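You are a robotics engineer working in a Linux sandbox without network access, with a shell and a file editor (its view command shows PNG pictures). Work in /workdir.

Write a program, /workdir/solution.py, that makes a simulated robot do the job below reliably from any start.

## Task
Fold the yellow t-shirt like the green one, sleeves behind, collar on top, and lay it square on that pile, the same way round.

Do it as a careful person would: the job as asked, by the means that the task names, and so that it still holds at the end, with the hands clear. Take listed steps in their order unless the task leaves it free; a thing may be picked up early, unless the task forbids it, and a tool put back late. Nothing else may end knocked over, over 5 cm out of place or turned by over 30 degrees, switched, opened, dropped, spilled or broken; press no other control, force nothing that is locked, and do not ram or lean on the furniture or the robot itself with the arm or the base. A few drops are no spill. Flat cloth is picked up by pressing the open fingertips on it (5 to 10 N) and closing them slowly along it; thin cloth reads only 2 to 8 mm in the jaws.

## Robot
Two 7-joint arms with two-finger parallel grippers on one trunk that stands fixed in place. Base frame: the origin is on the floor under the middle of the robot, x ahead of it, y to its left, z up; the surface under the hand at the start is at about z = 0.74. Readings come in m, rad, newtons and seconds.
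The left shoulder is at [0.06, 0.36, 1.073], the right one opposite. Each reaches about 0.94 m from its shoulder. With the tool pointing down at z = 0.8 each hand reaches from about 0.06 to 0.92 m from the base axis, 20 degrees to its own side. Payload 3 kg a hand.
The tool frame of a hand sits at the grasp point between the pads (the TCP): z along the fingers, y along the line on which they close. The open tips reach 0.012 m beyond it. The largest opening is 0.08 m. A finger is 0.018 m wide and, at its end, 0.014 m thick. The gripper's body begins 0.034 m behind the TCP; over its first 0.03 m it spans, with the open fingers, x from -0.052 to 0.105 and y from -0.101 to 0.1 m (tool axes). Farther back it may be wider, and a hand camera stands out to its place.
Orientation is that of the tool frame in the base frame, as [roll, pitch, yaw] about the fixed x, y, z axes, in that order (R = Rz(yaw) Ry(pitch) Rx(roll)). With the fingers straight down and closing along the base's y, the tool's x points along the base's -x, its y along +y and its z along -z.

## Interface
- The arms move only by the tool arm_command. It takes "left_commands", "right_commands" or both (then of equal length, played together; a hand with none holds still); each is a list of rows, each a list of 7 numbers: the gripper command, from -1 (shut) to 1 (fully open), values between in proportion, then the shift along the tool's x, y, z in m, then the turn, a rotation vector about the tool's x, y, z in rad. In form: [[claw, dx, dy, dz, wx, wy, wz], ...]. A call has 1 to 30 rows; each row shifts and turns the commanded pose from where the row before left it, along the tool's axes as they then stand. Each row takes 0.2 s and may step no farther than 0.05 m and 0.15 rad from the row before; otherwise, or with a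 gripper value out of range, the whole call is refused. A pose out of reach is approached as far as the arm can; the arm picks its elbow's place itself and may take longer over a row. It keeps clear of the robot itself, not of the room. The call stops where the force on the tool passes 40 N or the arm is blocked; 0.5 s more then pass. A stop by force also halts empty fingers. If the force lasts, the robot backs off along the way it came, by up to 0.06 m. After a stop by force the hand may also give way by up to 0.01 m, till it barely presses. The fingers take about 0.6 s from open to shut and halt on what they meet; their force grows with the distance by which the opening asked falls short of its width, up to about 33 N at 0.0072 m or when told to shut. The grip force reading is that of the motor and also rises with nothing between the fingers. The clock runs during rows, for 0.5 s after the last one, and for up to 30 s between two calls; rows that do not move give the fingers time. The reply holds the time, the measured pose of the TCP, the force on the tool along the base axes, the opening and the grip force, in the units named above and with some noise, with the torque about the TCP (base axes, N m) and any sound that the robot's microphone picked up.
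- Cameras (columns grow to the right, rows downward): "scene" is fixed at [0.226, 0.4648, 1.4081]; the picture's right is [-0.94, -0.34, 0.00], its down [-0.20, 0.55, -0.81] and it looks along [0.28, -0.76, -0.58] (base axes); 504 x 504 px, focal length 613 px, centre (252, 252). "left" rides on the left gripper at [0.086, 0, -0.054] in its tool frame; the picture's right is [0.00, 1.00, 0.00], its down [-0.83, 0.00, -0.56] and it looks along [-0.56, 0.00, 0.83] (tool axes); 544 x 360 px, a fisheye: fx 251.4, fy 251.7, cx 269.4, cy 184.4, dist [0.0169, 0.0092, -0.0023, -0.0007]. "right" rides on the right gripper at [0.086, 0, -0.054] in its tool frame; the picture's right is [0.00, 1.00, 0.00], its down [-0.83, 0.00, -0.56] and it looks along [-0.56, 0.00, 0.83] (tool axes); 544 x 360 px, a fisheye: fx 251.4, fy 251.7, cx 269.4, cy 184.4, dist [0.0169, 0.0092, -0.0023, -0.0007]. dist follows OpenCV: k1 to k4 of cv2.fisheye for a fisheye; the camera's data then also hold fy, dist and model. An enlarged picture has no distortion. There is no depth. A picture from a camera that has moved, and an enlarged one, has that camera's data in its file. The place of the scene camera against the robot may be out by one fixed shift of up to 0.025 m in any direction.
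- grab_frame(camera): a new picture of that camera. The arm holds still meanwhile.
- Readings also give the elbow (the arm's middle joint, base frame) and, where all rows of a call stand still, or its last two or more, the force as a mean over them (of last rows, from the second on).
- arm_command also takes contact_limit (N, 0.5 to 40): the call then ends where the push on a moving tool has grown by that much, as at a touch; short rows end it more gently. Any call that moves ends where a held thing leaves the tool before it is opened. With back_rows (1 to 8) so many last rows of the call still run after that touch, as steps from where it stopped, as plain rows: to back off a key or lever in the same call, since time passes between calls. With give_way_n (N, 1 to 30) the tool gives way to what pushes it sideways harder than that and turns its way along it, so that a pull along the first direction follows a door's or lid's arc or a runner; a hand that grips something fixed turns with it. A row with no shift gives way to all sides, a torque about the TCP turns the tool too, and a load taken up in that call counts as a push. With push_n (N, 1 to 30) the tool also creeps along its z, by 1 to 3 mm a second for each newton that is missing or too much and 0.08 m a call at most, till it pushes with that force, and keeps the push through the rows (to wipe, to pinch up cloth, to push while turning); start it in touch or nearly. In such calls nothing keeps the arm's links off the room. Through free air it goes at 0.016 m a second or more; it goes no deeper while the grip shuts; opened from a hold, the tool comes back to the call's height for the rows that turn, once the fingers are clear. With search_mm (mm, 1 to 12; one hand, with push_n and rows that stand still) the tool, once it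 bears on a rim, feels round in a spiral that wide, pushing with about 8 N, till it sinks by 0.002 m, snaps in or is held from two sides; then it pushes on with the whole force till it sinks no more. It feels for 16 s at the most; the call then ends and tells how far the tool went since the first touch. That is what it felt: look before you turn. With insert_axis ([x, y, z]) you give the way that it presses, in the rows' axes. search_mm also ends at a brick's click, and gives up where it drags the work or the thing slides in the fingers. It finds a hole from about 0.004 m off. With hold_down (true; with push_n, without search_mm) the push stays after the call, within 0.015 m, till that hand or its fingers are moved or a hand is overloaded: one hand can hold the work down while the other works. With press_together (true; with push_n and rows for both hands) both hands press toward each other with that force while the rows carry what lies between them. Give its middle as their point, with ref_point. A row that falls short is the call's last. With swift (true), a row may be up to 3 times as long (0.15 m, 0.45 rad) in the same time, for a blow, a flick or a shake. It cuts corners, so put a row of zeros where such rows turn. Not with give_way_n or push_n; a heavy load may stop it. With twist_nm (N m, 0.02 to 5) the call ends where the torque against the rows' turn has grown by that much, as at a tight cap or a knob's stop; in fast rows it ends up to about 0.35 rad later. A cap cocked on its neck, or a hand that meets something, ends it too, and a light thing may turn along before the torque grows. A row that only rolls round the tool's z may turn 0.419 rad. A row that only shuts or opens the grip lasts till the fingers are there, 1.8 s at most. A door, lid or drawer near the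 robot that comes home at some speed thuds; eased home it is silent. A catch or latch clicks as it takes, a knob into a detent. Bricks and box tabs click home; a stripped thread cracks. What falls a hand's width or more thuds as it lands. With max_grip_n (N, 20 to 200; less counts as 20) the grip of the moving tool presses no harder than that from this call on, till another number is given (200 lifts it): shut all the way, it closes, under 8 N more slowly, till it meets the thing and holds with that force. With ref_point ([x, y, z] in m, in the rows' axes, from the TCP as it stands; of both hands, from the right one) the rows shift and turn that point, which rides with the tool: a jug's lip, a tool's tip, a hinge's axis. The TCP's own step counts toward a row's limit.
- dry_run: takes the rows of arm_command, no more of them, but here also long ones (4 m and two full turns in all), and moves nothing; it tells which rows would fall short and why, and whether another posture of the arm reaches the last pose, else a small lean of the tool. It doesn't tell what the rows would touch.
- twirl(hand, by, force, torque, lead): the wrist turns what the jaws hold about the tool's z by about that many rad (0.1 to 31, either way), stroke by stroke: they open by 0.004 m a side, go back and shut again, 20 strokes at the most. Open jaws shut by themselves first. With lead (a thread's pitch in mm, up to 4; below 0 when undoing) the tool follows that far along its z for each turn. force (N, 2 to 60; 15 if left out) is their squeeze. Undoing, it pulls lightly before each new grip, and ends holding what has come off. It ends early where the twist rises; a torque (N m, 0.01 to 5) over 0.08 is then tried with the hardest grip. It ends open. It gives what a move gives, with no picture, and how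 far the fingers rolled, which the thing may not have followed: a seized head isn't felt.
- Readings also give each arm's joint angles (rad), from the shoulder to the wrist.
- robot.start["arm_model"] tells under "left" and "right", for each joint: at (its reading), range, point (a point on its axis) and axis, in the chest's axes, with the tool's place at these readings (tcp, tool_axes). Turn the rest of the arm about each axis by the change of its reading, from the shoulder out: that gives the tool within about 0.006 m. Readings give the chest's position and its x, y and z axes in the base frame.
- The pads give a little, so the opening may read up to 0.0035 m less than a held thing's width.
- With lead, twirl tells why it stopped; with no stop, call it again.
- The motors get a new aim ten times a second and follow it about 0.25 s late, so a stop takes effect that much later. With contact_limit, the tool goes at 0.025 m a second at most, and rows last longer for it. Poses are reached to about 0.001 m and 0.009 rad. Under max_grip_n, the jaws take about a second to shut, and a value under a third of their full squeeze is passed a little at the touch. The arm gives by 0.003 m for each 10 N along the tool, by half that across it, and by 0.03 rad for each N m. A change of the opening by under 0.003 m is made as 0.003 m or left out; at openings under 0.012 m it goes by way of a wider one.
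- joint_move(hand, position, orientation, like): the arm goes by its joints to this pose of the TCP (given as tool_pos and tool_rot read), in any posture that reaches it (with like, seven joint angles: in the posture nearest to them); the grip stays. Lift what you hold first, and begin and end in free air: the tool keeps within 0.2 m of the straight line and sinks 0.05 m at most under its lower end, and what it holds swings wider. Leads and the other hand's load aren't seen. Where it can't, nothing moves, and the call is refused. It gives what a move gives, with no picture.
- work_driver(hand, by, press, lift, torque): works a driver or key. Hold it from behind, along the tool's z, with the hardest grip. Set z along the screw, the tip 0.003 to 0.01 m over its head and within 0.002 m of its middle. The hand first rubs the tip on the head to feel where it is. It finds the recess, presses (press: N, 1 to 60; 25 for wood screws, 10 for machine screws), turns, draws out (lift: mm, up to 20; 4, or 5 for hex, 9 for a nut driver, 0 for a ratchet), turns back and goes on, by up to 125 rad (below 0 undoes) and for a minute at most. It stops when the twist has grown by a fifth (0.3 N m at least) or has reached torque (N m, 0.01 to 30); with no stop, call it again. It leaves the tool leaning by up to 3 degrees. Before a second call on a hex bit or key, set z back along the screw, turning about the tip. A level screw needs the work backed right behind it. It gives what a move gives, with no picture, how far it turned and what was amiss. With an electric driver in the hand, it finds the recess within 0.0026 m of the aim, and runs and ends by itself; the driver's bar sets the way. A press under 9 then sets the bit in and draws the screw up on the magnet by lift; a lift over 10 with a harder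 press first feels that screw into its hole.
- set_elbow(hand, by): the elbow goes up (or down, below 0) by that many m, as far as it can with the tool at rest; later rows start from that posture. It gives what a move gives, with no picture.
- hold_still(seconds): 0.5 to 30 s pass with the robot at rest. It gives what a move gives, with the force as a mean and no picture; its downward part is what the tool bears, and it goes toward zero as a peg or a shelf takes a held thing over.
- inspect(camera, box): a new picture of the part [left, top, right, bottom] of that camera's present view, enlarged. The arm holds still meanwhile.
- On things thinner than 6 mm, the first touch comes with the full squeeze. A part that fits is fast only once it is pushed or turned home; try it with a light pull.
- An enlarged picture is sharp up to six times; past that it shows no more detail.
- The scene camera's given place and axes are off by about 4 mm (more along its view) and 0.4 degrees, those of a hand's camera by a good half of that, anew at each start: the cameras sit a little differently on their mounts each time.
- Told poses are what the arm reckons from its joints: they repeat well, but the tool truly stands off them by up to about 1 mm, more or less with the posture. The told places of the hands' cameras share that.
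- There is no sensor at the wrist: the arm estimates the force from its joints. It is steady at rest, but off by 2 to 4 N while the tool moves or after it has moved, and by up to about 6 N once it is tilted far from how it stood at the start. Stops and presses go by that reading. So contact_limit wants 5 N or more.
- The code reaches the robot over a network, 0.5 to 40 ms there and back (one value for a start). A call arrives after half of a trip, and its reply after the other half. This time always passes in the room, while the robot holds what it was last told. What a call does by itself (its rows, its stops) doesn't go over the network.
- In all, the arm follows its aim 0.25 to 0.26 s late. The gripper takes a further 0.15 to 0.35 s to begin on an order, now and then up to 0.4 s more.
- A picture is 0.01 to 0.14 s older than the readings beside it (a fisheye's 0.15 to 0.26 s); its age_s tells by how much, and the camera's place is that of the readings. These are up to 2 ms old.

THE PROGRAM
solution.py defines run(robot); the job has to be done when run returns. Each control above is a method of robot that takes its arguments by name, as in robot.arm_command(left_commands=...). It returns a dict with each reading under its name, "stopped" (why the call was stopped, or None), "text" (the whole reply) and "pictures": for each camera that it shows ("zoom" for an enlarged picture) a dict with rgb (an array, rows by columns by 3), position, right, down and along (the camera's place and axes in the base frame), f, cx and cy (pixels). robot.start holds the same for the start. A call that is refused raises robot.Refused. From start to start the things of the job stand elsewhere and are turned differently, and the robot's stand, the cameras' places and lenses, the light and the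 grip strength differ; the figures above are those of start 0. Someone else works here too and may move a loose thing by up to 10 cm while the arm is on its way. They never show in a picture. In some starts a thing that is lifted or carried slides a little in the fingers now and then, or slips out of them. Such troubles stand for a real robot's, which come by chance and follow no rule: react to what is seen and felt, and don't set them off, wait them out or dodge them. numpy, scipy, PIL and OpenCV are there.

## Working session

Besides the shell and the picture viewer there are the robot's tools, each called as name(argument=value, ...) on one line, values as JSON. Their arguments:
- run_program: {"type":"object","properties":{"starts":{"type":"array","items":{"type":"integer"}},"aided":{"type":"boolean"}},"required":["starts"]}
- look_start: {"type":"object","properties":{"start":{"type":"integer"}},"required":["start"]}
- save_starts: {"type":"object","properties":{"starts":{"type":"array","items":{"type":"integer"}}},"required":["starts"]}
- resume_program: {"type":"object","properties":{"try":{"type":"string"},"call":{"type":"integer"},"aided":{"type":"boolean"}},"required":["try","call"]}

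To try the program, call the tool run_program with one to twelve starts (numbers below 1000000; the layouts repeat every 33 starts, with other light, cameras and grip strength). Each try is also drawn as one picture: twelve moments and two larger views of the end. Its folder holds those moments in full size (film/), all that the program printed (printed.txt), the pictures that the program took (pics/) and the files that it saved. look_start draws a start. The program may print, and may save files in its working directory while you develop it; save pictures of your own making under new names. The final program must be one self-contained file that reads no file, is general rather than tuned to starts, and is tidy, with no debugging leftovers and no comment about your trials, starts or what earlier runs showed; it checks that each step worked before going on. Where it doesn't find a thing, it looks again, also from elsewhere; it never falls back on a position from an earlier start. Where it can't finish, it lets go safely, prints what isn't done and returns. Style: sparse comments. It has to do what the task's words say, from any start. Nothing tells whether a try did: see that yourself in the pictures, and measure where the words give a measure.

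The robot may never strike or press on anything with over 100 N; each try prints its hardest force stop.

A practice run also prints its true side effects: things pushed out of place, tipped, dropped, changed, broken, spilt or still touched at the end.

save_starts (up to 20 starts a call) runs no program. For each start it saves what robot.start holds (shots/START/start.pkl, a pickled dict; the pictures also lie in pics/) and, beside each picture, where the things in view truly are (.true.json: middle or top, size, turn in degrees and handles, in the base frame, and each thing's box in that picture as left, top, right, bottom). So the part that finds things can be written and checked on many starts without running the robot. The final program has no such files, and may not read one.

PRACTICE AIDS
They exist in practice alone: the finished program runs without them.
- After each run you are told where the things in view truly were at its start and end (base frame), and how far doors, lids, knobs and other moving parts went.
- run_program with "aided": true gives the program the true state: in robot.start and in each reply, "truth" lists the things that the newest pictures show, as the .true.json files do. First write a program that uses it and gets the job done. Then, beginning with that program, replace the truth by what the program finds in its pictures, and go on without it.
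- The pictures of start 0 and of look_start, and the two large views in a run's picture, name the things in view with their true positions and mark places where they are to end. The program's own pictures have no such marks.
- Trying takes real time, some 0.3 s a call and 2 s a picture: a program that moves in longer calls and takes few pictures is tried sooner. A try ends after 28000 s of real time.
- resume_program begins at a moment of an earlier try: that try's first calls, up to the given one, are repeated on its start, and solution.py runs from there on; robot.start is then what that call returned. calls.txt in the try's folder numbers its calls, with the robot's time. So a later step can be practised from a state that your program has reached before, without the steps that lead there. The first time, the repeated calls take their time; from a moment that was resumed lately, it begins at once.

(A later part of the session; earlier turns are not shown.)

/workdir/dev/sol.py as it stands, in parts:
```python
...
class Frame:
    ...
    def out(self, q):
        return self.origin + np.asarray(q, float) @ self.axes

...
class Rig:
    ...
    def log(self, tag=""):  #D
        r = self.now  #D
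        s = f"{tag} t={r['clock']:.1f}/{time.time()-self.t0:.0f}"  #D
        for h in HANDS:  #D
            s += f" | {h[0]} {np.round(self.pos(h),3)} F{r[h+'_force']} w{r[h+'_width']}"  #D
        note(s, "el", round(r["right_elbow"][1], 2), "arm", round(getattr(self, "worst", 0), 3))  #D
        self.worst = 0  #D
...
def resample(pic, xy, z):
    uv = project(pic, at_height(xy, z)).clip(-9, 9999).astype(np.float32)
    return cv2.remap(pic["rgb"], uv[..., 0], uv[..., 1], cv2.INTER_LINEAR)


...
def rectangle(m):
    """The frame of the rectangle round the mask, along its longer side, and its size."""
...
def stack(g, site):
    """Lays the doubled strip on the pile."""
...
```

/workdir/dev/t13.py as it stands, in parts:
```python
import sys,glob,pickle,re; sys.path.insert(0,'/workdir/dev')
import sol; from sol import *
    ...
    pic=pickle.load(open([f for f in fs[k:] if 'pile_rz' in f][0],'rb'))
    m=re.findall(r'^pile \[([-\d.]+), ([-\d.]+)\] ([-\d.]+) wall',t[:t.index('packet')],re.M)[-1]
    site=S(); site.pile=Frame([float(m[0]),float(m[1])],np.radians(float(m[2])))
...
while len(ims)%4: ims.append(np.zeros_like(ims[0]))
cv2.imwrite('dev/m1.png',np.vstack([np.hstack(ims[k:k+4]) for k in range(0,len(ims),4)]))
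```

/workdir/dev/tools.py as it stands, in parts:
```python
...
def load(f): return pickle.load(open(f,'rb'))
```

```bash
cd /workdir; for s in 99 100 101 103 104 106 108 109 111 115 120 122; do echo "== $s $(grep '^site [0-9]' runs/033_start$s/log.txt | cut -c1-28)"; grep -e TROUBLE -e '!!' -e dry -e '^packet' -e '^end' runs/033_start$s/log.txt | cut -c1-230 | head -14; done
```

```text
== 99 site 0.238 -0.528 0.462 [0.4
packet edges [[-0.01, 0.002], [-0.006, 0.005]] size [-0.008, -0.001] sticking 0.007 bare/green 0.0 0.0
end t=261.8/1854 | l [0.4   0.301 1.2  ] F[-0.3, -1.7, -0.2] w0.0799 | r [ 0.33 -0.3   1.15] F[0.4, -1.2, -0.4] w0.0799 el -0.35 arm -0.47
== 100 site 0.434 -0.626 0.366 [0.6
   !! [array([0.636, 0.296, 0.753]), array([ 0.637, -0.061,  0.753])] ['stops so far: 1, the hardest at 40 N', 'stopped in row 7 (left hand): the force on the tool passed its limit at 40 N (the readings are from after the stop); t
TROUBLE stopped in row 7 (left hand): the force on the tool passed its limit at 40 N (the readings are from after the stop); the commanded pose is now the measured one
packet edges [[-0.002, 0.006], [0.012, 0.006]] size [0.004, 0.018] sticking 0.01 bare/green 0.0 0.0
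end t=299.9/2216 | l [0.4   0.3   1.201] F[-0.9, 0.7, 1.3] w0.0798 | r [ 0.33  -0.299  1.15 ] F[-1.6, -0.5, -1.3] w0.08 el -0.35 arm -0.515
== 101 site 0.284 -0.634 0.36 [0.49
   !! nip stopped in row 3 (right hand): the force on the tool passed its limit at 40 N (the readings are from after the stop); the commanded pose is now the measured one ['stops so far: 1, the hardest at 40 N', 'stopped in row 3 
packet edges [[-0.009, 0.011], [0.013, 0.008]] size [0.002, 0.02] sticking 0.012 bare/green 0.0 0.0
end t=415.1/2977 | l [0.4   0.301 1.2  ] F[0.4, -0.4, -0.3] w0.0798 | r [ 0.33 -0.3   1.15] F[-0.2, -2.2, -1.7] w0.0795 el -0.35 arm -0.502
== 103 site 0.332 -0.534 0.462 [0.5
packet edges [[0.003, 0.002], [0.009, -0.0]] size [0.005, 0.009] sticking 0.01 bare/green 0.0 0.0
end t=226.2/1671 | l [0.4 0.3 1.2] F[-0.9, -0.1, 0.5] w0.0801 | r [ 0.33 -0.3   1.15] F[0.6, 0.3, 0.2] w0.0801 el -0.35 arm -0.472
== 104 site 0.288 -0.536 0.462 [0.5
   !! nip stopped in row 3 (left hand): the force on the tool passed its limit at 40 N (the readings are from after the stop); the commanded pose is now the measured one ['stops so far: 1, the hardest at 40 N', 'stopped in row 3 (
packet edges [[-0.003, 0.005], [0.014, 0.004]] size [0.002, 0.018] sticking 0.016 bare/green 0.0 0.0
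TROUBLE the shirt does not lie square on the pile
== 106 site 0.284 -0.584 0.418 [0.5
packet edges [[0.0, 0.007], [0.017, 0.004]] size [0.007, 0.021] sticking 0.02 bare/green 0.0 0.0
TROUBLE the shirt does not lie square on the pile
   dry left hand would fall short: row 4, 5, 6, 7 (row 4: joint 2, 4 at its end (1 is at the shoulder); short by 0.0 m and 0.105 rad; another posture of the arm reaches the last pose)
   !! [array([ 0.621, -0.317,  0.88 ])] ['stops so far: 1, the hardest at 43 N', 'stopped in row 3 (left hand): the force on the tool passed its limit at 43 N (the readings are from after the stop); the commanded pose is now the m
TROUBLE stopped in row 3 (left hand): the force on the tool passed its limit at 43 N (the readings are from after the stop); the commanded pose is now the measured one
   dry left hand would fall short: row 2 (row 2: joint 2, 4 at its end (1 is at the shoulder); short by 0.001 m and 0.087 rad; another posture of the arm reaches the last pose)
   dry left hand would fall short: row 1 (row 1: joint 2, 4 at its end (1 is at the shoulder); short by 0.029 m and 0.035 rad; another posture of the arm reaches the last pose)
   dry left hand would fall short: row 1, 2, 3 (row 1: joint 2, 4 at its end (1 is at the shoulder); short by 0.007 m and 0.209 rad; no clear posture reaches the last pose from here)
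   !! [array([ 0.656, -0.313,  0.814]), array([ 0.303, -0.299,  1.211])] ['left hand out of reach, approached as far as the arm can: row 1 (row 1: joint 2, 4 at its end (1 is at the shoulder); short by 0.007 m and 0.209 rad)', 'st
   dry left hand would fall short: row 1, 3, 4, 5, 6, 7, 8, 9, 10, 11, 12, 13, 14, 15 (row 1: joint 2, 4 at its end (1 is at the shoulder); short by 0.039 m and 0.017 rad; another posture of the arm reaches 
   !! [array([0.5 , 0.22, 1.12])] ['left hand out of reach, approached as far as the arm can: row 1 (row 1: joint 2, 4 at its end (1 is at the shoulder); short by 0.039 m and 0.017 rad)', 'stops so far: 2, the hardest at 43 N']
   dry left hand would fall short: row 1, 3, 4, 5, 6, 7, 8, 9, 10, 11, 12, 13, 14, 15 (row 1: joint 2, 4 at its end (1 is at the shoulder); short by 0.039 m and 0.017 rad; another posture of the arm reaches 
   !! [array([0.5 , 0.22, 1.12])] ['left hand out of reach, approached as far as the arm can: row 1 (row 1: joint 2, 4 at its end (1 is at the shoulder); short by 0.039 m and 0.017 rad)', 'stops so far: 2, the hardest at 43 N']
   dry left hand would fall short: row 1, 2, 3, 4, 5, 6, 7 (row 1: joint 2, 4 at its end (1 is at the shoulder); short by 0.065 m and 0.367 rad; another posture of the arm reaches the last pose)
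== 108 site 0.278 -0.568 0.412 [0.5
packet edges [[-0.003, -0.0], [0.005, 0.008]] size [-0.003, 0.012] sticking 0.011 bare/green 0.0 0.0
end t=589.3/3652 | l [0.4 0.3 1.2] F[-0.8, -0.9, 1.6] w0.08 | r [ 0.331 -0.3    1.15 ] F[-0.9, -1.4, -1.7] w0.08 el -0.35 arm -0.471
== 109 site 0.238 -0.524 0.458 [0.5
packet edges [[-0.001, 0.004], [-0.002, 0.006]] size [0.003, 0.004] sticking 0.009 bare/green 0.0 0.0
end t=235.9/1599 | l [0.4 0.3 1.2] F[-1.1, -0.5, -0.3] w0.0798 | r [ 0.33 -0.3   1.15] F[-0.1, 0.6, -0.5] w0.08 el -0.35 arm -0.471
== 111 site 0.324 -0.54 0.464 [0.56
   !! nip stopped in row 6 (right hand): the held thing left the tool; the commanded pose is now the measured one ['stopped in row 6 (right hand): the held thing left the tool; the commanded pose is now the measured one']
packet edges [[-0.005, 0.002], [0.001, 0.007]] size [-0.003, 0.008] sticking 0.011 bare/green 0.0 0.0
end t=398.8/2983 | l [0.401 0.301 1.2  ] F[0.9, -0.4, -0.2] w0.0798 | r [ 0.33 -0.3   1.15] F[0.3, 1.7, 1.6] w0.0801 el -0.35 arm -0.473
== 115 site 0.326 -0.534 0.472 [0.5
packet edges [[0.008, -0.0], [0.019, -0.004]] size [0.008, 0.015] sticking 0.013 bare/green 0.0 0.0
end t=351.0/2820 | l [0.4   0.301 1.2  ] F[-1.5, -1.4, -0.9] w0.0798 | r [ 0.33 -0.3   1.15] F[0.2, -0.5, -1.0] w0.0801 el -0.35 arm -0.472
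== 120 site 0.238 -0.63 0.362 [0.44
packet edges [[-0.002, 0.01], [0.002, 0.013]] size [0.008, 0.014] sticking 0.011 bare/green 0.0 1.8
end t=264.5/1847 | l [0.4 0.3 1.2] F[1.2, -0.1, 1.4] w0.08 | r [ 0.33 -0.3   1.15] F[0.6, 0.4, 0.3] w0.08 el -0.35 arm -0.488
== 122 site 0.282 -0.532 0.458 [0.5
   !! nip stopped in row 4 (left hand): the force on the tool passed its limit at 40 N (the readings are from after the stop); the commanded pose is now the measured one ['stops so far: 1, the hardest at 40 N', 'stopped in row 4 (
packet edges [[-0.001, 0.005], [0.004, 0.018]] size [0.004, 0.021] sticking 0.013 bare/green 0.0 0.0
end t=294.5/2329 | l [0.4 0.3 1.2] F[0.5, 1.7, 1.6] w0.0794 | r [ 0.33 -0.3   1.15] F[-1.1, 0.8, -1.3] w0.0794 el -0.35 arm -0.475
```

```bash
cd /workdir; cat > dev/pkv.py <<'EOF'
"""all packet checks of runs: pkv.py run start..."""
import sys,glob,pickle,re; sys.path.insert(0,'/workdir/dev')
import sol; from sol import *
ims=[];W=380
for st in sys.argv[2:]:
    d=f'runs/{sys.argv[1]}_start{st}'; t=open(d+'/log.txt').read()
    fs=sorted(glob.glob(d+'/v*.pkl'))
    ks=[i for i,f in enumerate(fs) if 'upper_r' in f]
    for k,pk in zip(ks,re.finditer('^packet.*',t,re.M)):
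        pic=pickle.load(open([f for f in fs[k:] if 'pile_rz' in f][0],'rb'))
        m=re.findall(r'^pile \[([-\d.]+), ([-\d.]+)\] ([-\d.]+) wall',t[:pk.start()],re.M)[-1]
        P=Frame([float(m[0]),float(m[1])],np.radians(float(m[2])))
        s,u=np.meshgrid(np.linspace(0.16,-0.16,W),np.linspace(0.16,-0.16,W),indexing='ij')
        im=resample(pic,P.out(np.stack([s,u],-1)),0.796)[...,::-1].copy(); q=W/0.32
        im=cv2.convertScaleAbs(im,alpha=150/np.percentile(im[...,2],60))
        cv2.rectangle(im,(int(W/2-0.0945*q),int(W/2-0.1145*q)),(int(W/2+0.0945*q),int(W/2+0.1145*q)),(255,0,0),1)
        cv2.putText(im,st+' stick '+re.search('sticking ([-\d.]+)',pk.group())[1],(3,14),0,0.55,(255,255,255),2); ims.append(im)
while len(ims)%5: ims.append(np.zeros_like(ims[0]))
cv2.imwrite('dev/m1.png',np.vstack([np.hstack(ims[k:k+5]) for k in range(0,len(ims),5)]))
EOF
python3 dev/pkv.py 033 99 100 101 103 104 106 108 109 111 115 120 122 2>&1 | tail -3
```

```text
/workdir/dev/pkv.py:17: SyntaxWarning: invalid escape sequence '\d'
  cv2.putText(im,st+' stick '+re.search('sticking ([-\d.]+)',pk.group())[1],(3,14),0,0.55,(255,255,255),2); ims.append(im)
```

View /workdir/dev/m1.png

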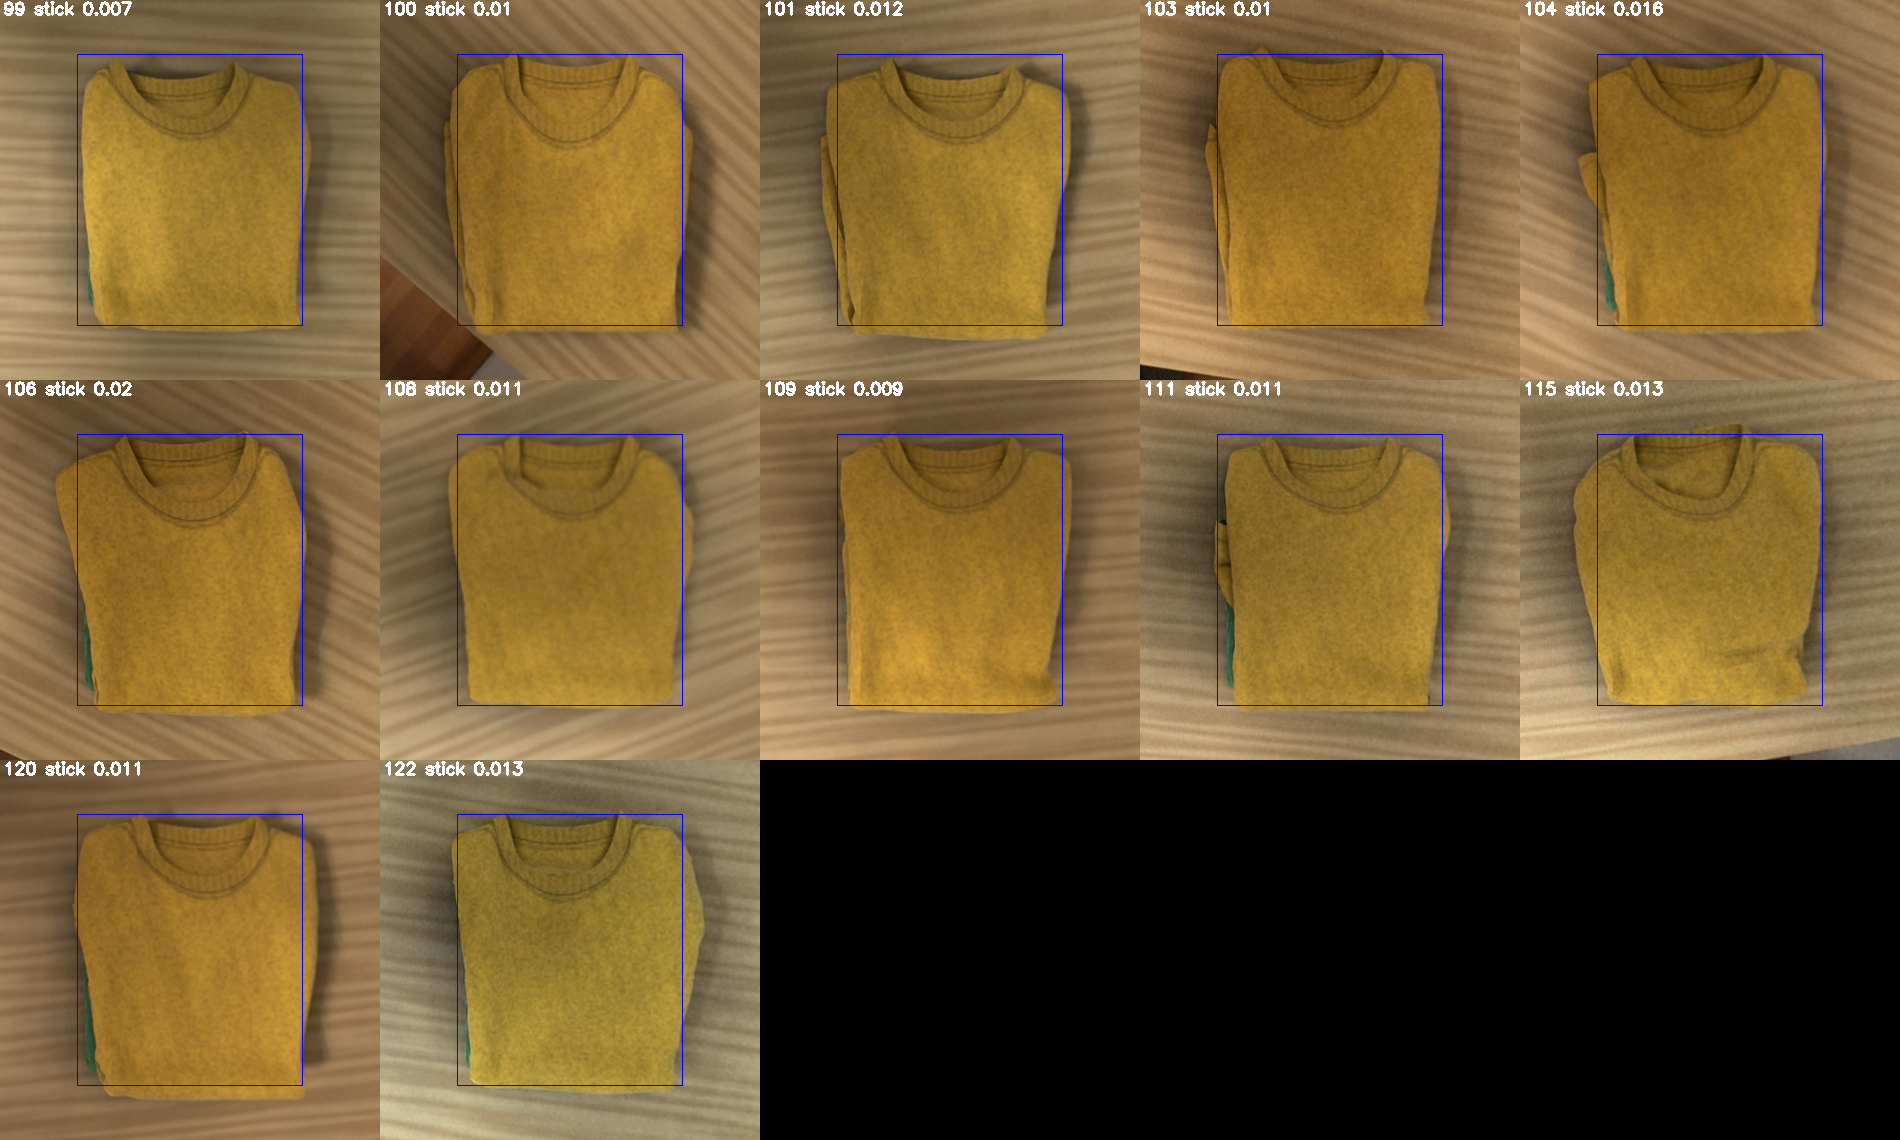

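```bash
cd /workdir && wc -l dev/sol.py && sed -n 1,420p dev/sol.py
```

```text
1325 dev/sol.py
"""Folds the yellow t-shirt and lays it on the pile of folded ones.

The heap is strung out and spread, then shaken out by the shoulders and by the hem and laid face up.
Both sides are tucked under. The pile is slid to where both hands reach it. The strip is lifted by its
middle, so that it hangs doubled, and drawn onto the pile, which is then slid back.
"""
import pickle, time  #D
import cv2
import numpy as np
from scipy import ndimage
from scipy.optimize import least_squares, minimize
from scipy.spatial.transform import Rotation as Rot

HANDS = ("left", "right")
SIDE = {"left": 1, "right": -1}
UP = np.array([0.0, 0.0, 1.0])
TABLE, PILE_TOP, CHEST = 0.74, 0.782, 1.073
PILE = np.array([0.1145, 0.0945])  # half length and half width
TIP = 0.012  # the fingertips beyond the TCP
CRAMP, STRETCH = 0.25, 0.70  # least and greatest distance of the wrist from the shoulder
BITE = 0.036  # opening of the fingers for a pinch
FOLD = 0.084  # the side folds from the shirt's middle line
MIDDLE = 0.238  # the cross fold from the neck
GAP = 0.114  # between the hands that carry the strip
LAYERS = 0.0028  # least reading of the jaws on two layers of cloth
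PATIENCE = 1500  # seconds, after which nothing is begun anew
TILTS = (-0.42, -0.2)  # the hands lean apart to hold it
# Corners of the gripper's body in the tool frame.
BODY = np.array([[0.1, 0, -0.045], [-0.052, 0, -0.055], *[[a, b, -0.034] for a in (-0.025, 0.025) for b in (-0.1, 0.1)]])

# Half outline of the open shirt: distance from the neck toward the hem, and from the middle line.
HALF = np.array([[0.014, 0], [0.011, 0.03], [0, 0.053], [0.012, 0.065], [0.044, 0.137], [0.085, 0.2], [0.138, 0.243],
                 [0.2, 0.2], [0.183, 0.163], [0.436, 0.159], [0.436, 0]])
PATTERN = np.vstack([HALF, HALF[-2:0:-1] * [1, -1]])
LENGTH, CUFF, HEM = HALF[-1, 0], HALF[6], HALF[-2]
TOP, BOTTOM, WHOLE = (0, 0.07), (0.3, 1), (0, 1)  # stretches of the outline

# Pairs of points that the hands take.
SHOULDERS = np.array([[0.06, 0.135], [0.06, -0.135]])
HEM_CORNERS = np.array([[0.423, 0.14], [0.423, -0.14]])
CREASE = np.array([[0.398, 0.081], [0.042, 0.086]])

# Grid of the top views.
RES, X0, X1, Y0, Y1 = 0.002, 0.1, 1.2, -0.7, 0.8
GRID = np.stack(np.meshgrid(np.arange(X1, X0, -RES), np.arange(Y1, Y0, -RES), indexing="ij"), -1)


CAP = 4500  #D
class Trouble(Exception):
    """A move or a grip went wrong."""


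class Untidy(Trouble):
    """The shirt does not lie as it should and has to be spread again."""


def note(*a):  #D
    with open("log.txt", "a") as f:  #D
        print(*[np.round(v, 3).tolist() if isinstance(v, (float, np.floating, np.ndarray)) else v for v in a], file=f)  #D
#D
#D
# ---------------------------------------------------------------- geometry

def norm(v):
    return np.linalg.norm(v, axis=-1)


def unit(v):
    return np.asarray(v, float) / (norm(v) + 1e-12)


def perp(v):
    return np.array([-v[1], v[0]])


def heading(v):
    return np.arctan2(v[1], v[0])


def toward(angle):
    return np.array([np.cos(angle), np.sin(angle)])


def wrap(angle):
    return (angle + np.pi) % (2 * np.pi) - np.pi


def turn(axis, angle):
    return cv2.Rodrigues(unit(axis) * angle)[0]


def rotvec(R, S):
    return Rot.from_matrix(R.T @ S).as_rotvec()


class Frame:
    def __init__(self, origin, angle):
        self.origin, self.angle, self.axis = np.asarray(origin, float), wrap(angle), toward(angle)
        self.axes = np.array([self.axis, perp(self.axis)])

    def out(self, q):
        return self.origin + np.asarray(q, float) @ self.axes

    def into(self, p):
        return (np.asarray(p, float) - self.origin) @ self.axes.T


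def corners(pile):
    return pile.out(PILE * [[1, 1], [1, -1], [-1, -1], [-1, 1]])


def off_pile(pile, p):
    return norm(np.maximum(np.abs(pile.into(p)) - PILE, 0))


# ---------------------------------------------------------------- the arms

def down(yaw=0.0, tilt=0.0):
    """Fingers down; yaw 0 has the camera on the robot's side; a tilt above 0 raises the camera."""
    return turn(UP, yaw) @ np.diag([-1.0, 1.0, -1.0]) @ turn([0, 1, 0], tilt)


def outward(h):
    return down(-SIDE[h] * np.pi / 2)


def claw_of(width):
    return width / 0.04 - 1


def shoulder(h):
    return np.array([0.06, 0.36 * SIDE[h], CHEST])


def span(h, p, R):
    """Distance from the shoulder to the wrist."""
    z = R[:, 2]
    arm = np.asarray(p, float) - 0.207 * z - shoulder(h)
    fore = unit(arm) - 0.35 * UP
    return norm(arm - 0.088 * unit(fore - z * (fore @ z)))


def lean(h, p, R):
    """R, with the fingers leant away from the shoulder or toward it as far as the reach requires."""
    reach = span(h, p, R)
    if CRAMP < reach < STRETCH:
        return R
    axis = np.cross(p - shoulder(h), UP)
    lo, hi = 0.0, 0.9 + np.clip(1.3 * (p[2] - 0.85), 0, 0.6) if reach > CRAMP else -0.8
    for _ in range(8):
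        mid = (lo + hi) / 2
        lo, hi = (lo, mid) if CRAMP < span(h, p, turn(axis, mid) @ R) < STRETCH else (mid, hi)
    return turn(axis, hi) @ R


def pair(centre, z, facing, gap, roll=0.0, tilts=(0, 0), claw=None):
    """Both hands side by side; a roll above 0 points the fingertips back."""
    across = perp(toward(facing))
    return {h: ([*(centre + SIDE[h] * gap / 2 * across), z], turn([*across, 0], roll) @ down(facing - SIDE[h] * np.pi / 2, tilt), claw)
            for h, tilt in zip(HANDS, tilts)}


def stance(P):
    """Middle, facing and gap of the hands at P[0] (left) and P[1] (right)."""
    return P.mean(0), heading(perp(P[1] - P[0])), norm(P[0] - P[1])


def burden(P, reach):
    """How hard it is for the hands to stand at P[..., 0, :] (left) and P[..., 1, :] (right)."""
    across = P[..., 0, :] - P[..., 1, :]
    cost = 2 * (0.15 - across[..., 1] / norm(across)).clip(0) + (0.36 - P[..., 0].min(-1)).clip(0)
    for k, h in enumerate(HANDS):
        arm, other = P[..., k, :] - shoulder(h)[:2], P[..., 1 - k, :] - shoulder(h)[:2]
        d = norm(arm)
        room = norm(other - arm * ((other * arm).sum(-1) / d ** 2).clip(0, 1)[..., None])
        cost = cost + 0.5 * (d - reach + 0.12).clip(0) + 10 * (d - reach).clip(0) + 3 * (0.38 - d).clip(0) + (0.18 - room).clip(0)
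    return cost


class Arm:
    """The kinematics of the right arm, which works beside the wall."""

    def __init__(self, model):
        self.model = model
        self.lo, self.hi = np.transpose(model["range"])

    def chain(self, q):
        """The points and axes of the joints, and the tool's position and rotation."""
        R, t, points, axes = np.eye(3), CHEST * UP, [], []
        for axis, p, angle in zip(self.model["axis"], np.array(self.model["point"]), q - np.array(self.model["at"])):
            points.append(R @ p + t)
            axes.append(R @ axis)
            S = turn(axis, angle)
            R, t = R @ S, t + R @ (p - S @ p)
        return np.array(points), np.array(axes), R @ self.model["tcp"] + t, R @ np.transpose(self.model["tool_axes"])

    def jacobian(self, q):
        points, axes, t, T = self.chain(q)
        return np.c_[np.cross(axes, t - points), axes].T, t, T

    def step(self, q, p, R):
        """The posture at this pose that the least motion of the joints leads to."""
        for share in (1 / 3, 1 / 2, 1):
            J, t, T = self.jacobian(q)
            q = q + share * J.T @ np.linalg.solve(J @ J.T + 1e-4 * np.eye(6), np.r_[p - t, T @ rotvec(T, R)])
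        return q

    def sweep(self, q, poses):
        """The least y of elbow and wrist at each of these poses in turn."""
        least = []
        for p, R, *_ in poses:
            q = self.step(q, p, R)
            points, axes, _, _ = self.chain(q)
            least.append(min(points[3, 1] - 0.06 * abs(axes[3, 1]) - 0.06, points[5, 1] - 0.085 * axes[5, 1] - 0.047))
        return np.array(least)

    def swivels(self, q, way):
        """Postures that keep the tool's pose, with the elbow farther and farther round."""
        pose, last = self.chain(q)[2:], way * np.eye(7)[0]
        for k in range(1, 25):
            free = np.linalg.svd(self.jacobian(q)[0])[2][-1]
            last = free * np.sign(free @ last)
            q = self.step(q + 0.14 * last, *pose)
            if (q < self.lo + 0.1).any() or (q > self.hi - 0.1).any():
                return
            if k % 3 == 0:
                yield q

    def solve(self, p, R, near, elbow=None):
        """The posture near `near` with the elbow at that y, or else with the first joint straight."""
        def error(q):
            points, _, t, T = self.chain(q)
            return np.r_[10 * (t - p), 2 * rotvec(T, R), q[0] if elbow is None else points[3, 1] - elbow, 0.02 * (q - near)]
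        return least_squares(error, near, bounds=(self.lo + 0.1, self.hi - 0.1)).x


class Rig:
    def __init__(self, robot):
        self.robot, self.now = robot, robot.start
        self.arm, self.wall = Arm(robot.start["arm_model"]["right"]), -1.0
        self.claw = {h: min(claw_of(self.width(h)), 1.0) for h in HANDS}
        self.claw = {h: c if c > -0.6 else -1.0 for h, c in self.claw.items()}  #D
        self.aim = {h: self.rot(h) for h in HANDS}
        self.n, self.t0 = 0, time.time()  #D

    def pos(self, h):
        return np.array(self.now[h + "_tool_pos"], float)

    def rot(self, h):
        return Rot.from_euler("xyz", self.now[h + "_tool_rot"]).as_matrix()

    def width(self, h):
        return self.now[h + "_width"]

    def holds(self, h):
        return self.claw[h] == -1 and self.width(h) > 0.0008

    def ask(self, name, **kw):
        try:
            return getattr(self.robot, name)(**kw)
        except self.robot.Refused as why:
            raise Trouble(f"{name} was refused: {why}")

    def call(self, name, **kw):
        if time.time() - self.t0 > CAP:  #D
            raise SystemExit("time cap")  #D
        self.now = self.ask(name, **kw)
        self.worst = min(getattr(self, "worst", 0), self.clearance())  #D
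        return self.now["stopped"]

    def clearance(self):  #D
        model, q = self.robot.start["arm_model"]["right"], np.array(self.now["right_joint angles"])  #D
        R, t, P, A = np.eye(3), CHEST * UP, [], []  #D
        for axis, p, angle in zip(model["axis"], np.array(model["point"]), q - np.array(model["at"])):  #D
            P.append(R @ p + t); A.append(R @ axis); S = turn(axis, angle); R, t = R @ S, t + R @ (p - S @ p)  #D
        return min(P[3][1] - 0.06 * abs(A[3][1]) - 0.06, (P[5] - 0.085 * A[5])[1] - 0.047)  #D
#D
    def log(self, tag=""):  #D
        r = self.now  #D
        s = f"{tag} t={r['clock']:.1f}/{time.time()-self.t0:.0f}"  #D
        for h in HANDS:  #D
            s += f" | {h[0]} {np.round(self.pos(h),3)} F{r[h+'_force']} w{r[h+'_width']}"  #D
        note(s, "el", round(r["right_elbow"][1], 2), "arm", round(getattr(self, "worst", 0), 3))  #D
        self.worst = 0  #D
#D
    def keep(self, pic, tag, r):  #D
        self.n += 1  #D
        state = {k: v for k, v in self.now.items() if k not in ("pictures", "text", "truth", "arm_model")}  #D
        pickle.dump(dict(pic, truth=r.get("truth"), state=state), open(f"v{self.n:03d}_{tag}.pkl", "wb"))  #D
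#D
    def plan(self, legs, speed, spin):
        """A leg is {hand: (position, rotation, claw)}, where None keeps a value, with its own "speed" or "rows"."""
        hands = [h for h in HANDS if any(h in leg for leg in legs)]
        at = {h: (self.pos(h), self.aim[h], self.claw[h]) for h in hands}
        path = [{h: (self.pos(h), self.rot(h), self.claw[h]) for h in hands}]
        for leg in legs:
            goal, n = {}, leg.get("rows", 1)
            for h in hands:
                p, R, c = (a if b is None else b for a, b in zip(at[h], (*leg.get(h, ()), None, None, None)))
                goal[h] = np.asarray(p, float), R, c
                n = max(n, norm(p - at[h][0]) / (0.2 * leg.get("speed", speed)), norm(rotvec(at[h][1], R)) / (0.2 * spin))
            for s in np.linspace(0, 1, int(np.ceil(n)) + 1)[1:]:
                row, last = {}, path[-1]
                for h in hands:
                    (p, R, _), (q, S, c) = at[h], goal[h]
                    p = p + s * (q - p)
                    R = lean(h, p, R @ Rot.from_rotvec(s * rotvec(R, S)).as_matrix())
                    row[h] = p + UP * max(TABLE + 0.003 - (p + BODY @ R.T)[:, 2].min(), 0), R, c
                w = {h: rotvec(last[h][1], row[h][1]) for h in hands}
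                for k in np.linspace(0, 1, int(max(map(norm, w.values())) / (0.22 * spin)) + 2)[1:]:
                    path.append({h: (last[h][0] + k * (row[h][0] - last[h][0]),
                                     last[h][1] @ Rot.from_rotvec(k * w[h]).as_matrix(), row[h][2]) for h in hands})
            at = goal
        return path[1:], at

    def rows(self, path):
        path = [{h: (self.pos(h), self.rot(h)) for h in path[0]}] + path
        return {h + "_commands": [[float(v) for v in (b[h][2], *a[h][1].T @ (b[h][0] - a[h][0]), *rotvec(a[h][1], b[h][1]))]
                                  for a, b in zip(path, path[1:])] for h in path[0]}

    def possible(self, *legs):
        path = [{h: (np.array(leg[h][0]), lean(h, np.array(leg[h][0]), leg[h][1]), 0) for h in HANDS} for leg in legs]
        text = self.ask("dry_run", **self.rows(path))["text"]
        if "short" in text: note("   impossible", text[:200].replace("\n", " / "))  #D
        return "short" not in text

    def room(self, path, q=None):
        """The right arm's distance from the wall, where it stands and along the path."""
        q = np.array(self.now["right_joint angles"]) if q is None else q
        return self.arm.sweep(q, [(self.pos("right"), self.rot("right"))] + [row["right"] for row in path]) - self.wall

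    def swivel(self, path):
        """Turns the right elbow round its resting hand, as little as keeps it off the wall on this path."""
        room = self.room(path)
        best, steps = min(room.min(), 0.04), []
        for way in (1, -1):
            postures = list(self.arm.swivels(np.array(self.now["right_joint angles"]), way))
            for k, posture in enumerate(postures, 1):
                then = self.room(path, posture)
                if then[0] < min(room[0], 0.03) - 0.01:
                    break
                if min(then.min(), 0.04) - 0.005 * k > best:
                    best, steps = min(then.min(), 0.04) - 0.005 * k, postures[:k]
        p, R = self.pos("right"), self.rot("right")
        for posture in steps[::-2][::-1]:
            self.by_joints(p, R, posture)
        note("   swivel", room.min(), len(steps), self.room(path).min(), self.now["right_joint angles"])  #D

    def spare_wall(self, path):
        """Readies the right arm for this path; returns how many of its rows may follow."""
        n = len(path)
        if self.pos("right")[2] > 0.85:
            for limit in (0.03, 0.02, 0.01):
                if self.room(path).min() < limit:
                    self.swivel(path)
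        elif self.room(path).min() < 0.03:
            n = next((i for i, row in enumerate(path, 1) if row["right"][0][2] > 0.86), n)
        room = self.room(path[:n])
        if room.min() < min(0.005, room[0] - 0.005):
            raise Trouble("the right arm would meet the wall")
        return n

    def route(self, *legs, speed=0.24, spin=1.3, slack=0.015, **options):
        path, end = self.plan(legs, speed, spin)
        while path:
            n = self.spare_wall(path[:30]) if "right" in end else 30
            rows, goal, path = self.rows(path[:n]), path[:n][-1], path[n:]
            text = self.ask("dry_run", **rows)["text"]
            if "short" in text: note("   dry", text[:200].replace("\n", " / "))  #D
            if "other arm" in text:
                raise Trouble("the arms would meet")
            swift = any(norm(r[1:4]) > 0.0495 or norm(r[4:]) > 0.149 for v in rows.values() for r in v)
            stopped = self.call("arm_command", **rows, swift=swift, **options)
            self.claw.update({h: goal[h][2] for h in end})
            if stopped or max(norm(self.pos(h) - goal[h][0]) for h in end) > slack:
                note("   !!", [np.round(goal[h][0], 3) for h in end], [l[:200] for l in self.now["text"].split("\n") if not l.startswith(("left_", "right_", "chest", "clock", "left joints", "right joints"))])  #D
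                self.log("trouble")  #D
                self.aim.update({h: self.rot(h) for h in end})
                raise Trouble(stopped or "a pose was out of reach")
        self.aim.update({h: end[h][1] for h in end})

    def hurry(self, *legs):
        self.route(*legs, speed=0.45, spin=2.0, slack=0.03)

    def by_joints(self, p, R, posture, h="right"):
        stopped = self.call("joint_move", hand=h, position=p.tolist(),
                            orientation=Rot.from_matrix(R).as_euler("xyz").tolist(), like=posture.tolist())
        if stopped:
            self.aim[h] = self.rot(h)
            raise Trouble(stopped)

    def untwist(self):
        """The upper arms creep round with repeated moves; this turns them back."""
        for h in HANDS:
            q, p = np.array(self.now[h + "_joint angles"]), self.pos(h)
            if abs(q[2]) > 0.45:
                q[[0, 2, 4]] = -SIDE[h] * heading(p - shoulder(h)), 0, 0
                self.by_joints(p, self.rot(h), q, h)
                note("   untwist", h, self.now[h + "_joint angles"])  #D

    def swing(self, p, R, near, elbow=None):
        """Takes the right arm there by its joints, to a posture that keeps off the wall."""
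        p = np.asarray(p, float)
        S = lean("right", p, R)
        self.by_joints(p, S, self.arm.solve(p, S, near, elbow))
        self.aim["right"] = R
        note("   swing", self.now["right_joint angles"])  #D

    def tuck_right(self):
        self.swing([0.33, -0.30, 1.15], down(0.5), [0, -0.9, 0.2, 2.6, 0.2, 1.4, -0.5])

    def picture(self, h, box=None, tag=""):
        if box is None:
            r = self.ask("grab_frame", camera=h)  #D
            self.keep(r["pictures"][h], f"{tag}_{h[0]}", r)  #D
            return r["pictures"][h]  #D
            return self.ask("grab_frame", camera=h)["pictures"][h]
        r = self.ask("inspect", camera=h, box=[int(b) for b in box])  #D
        self.keep(r["pictures"]["zoom"], f"{tag}_{h[0]}z", r)  #D
        return r["pictures"]["zoom"]  #D
```

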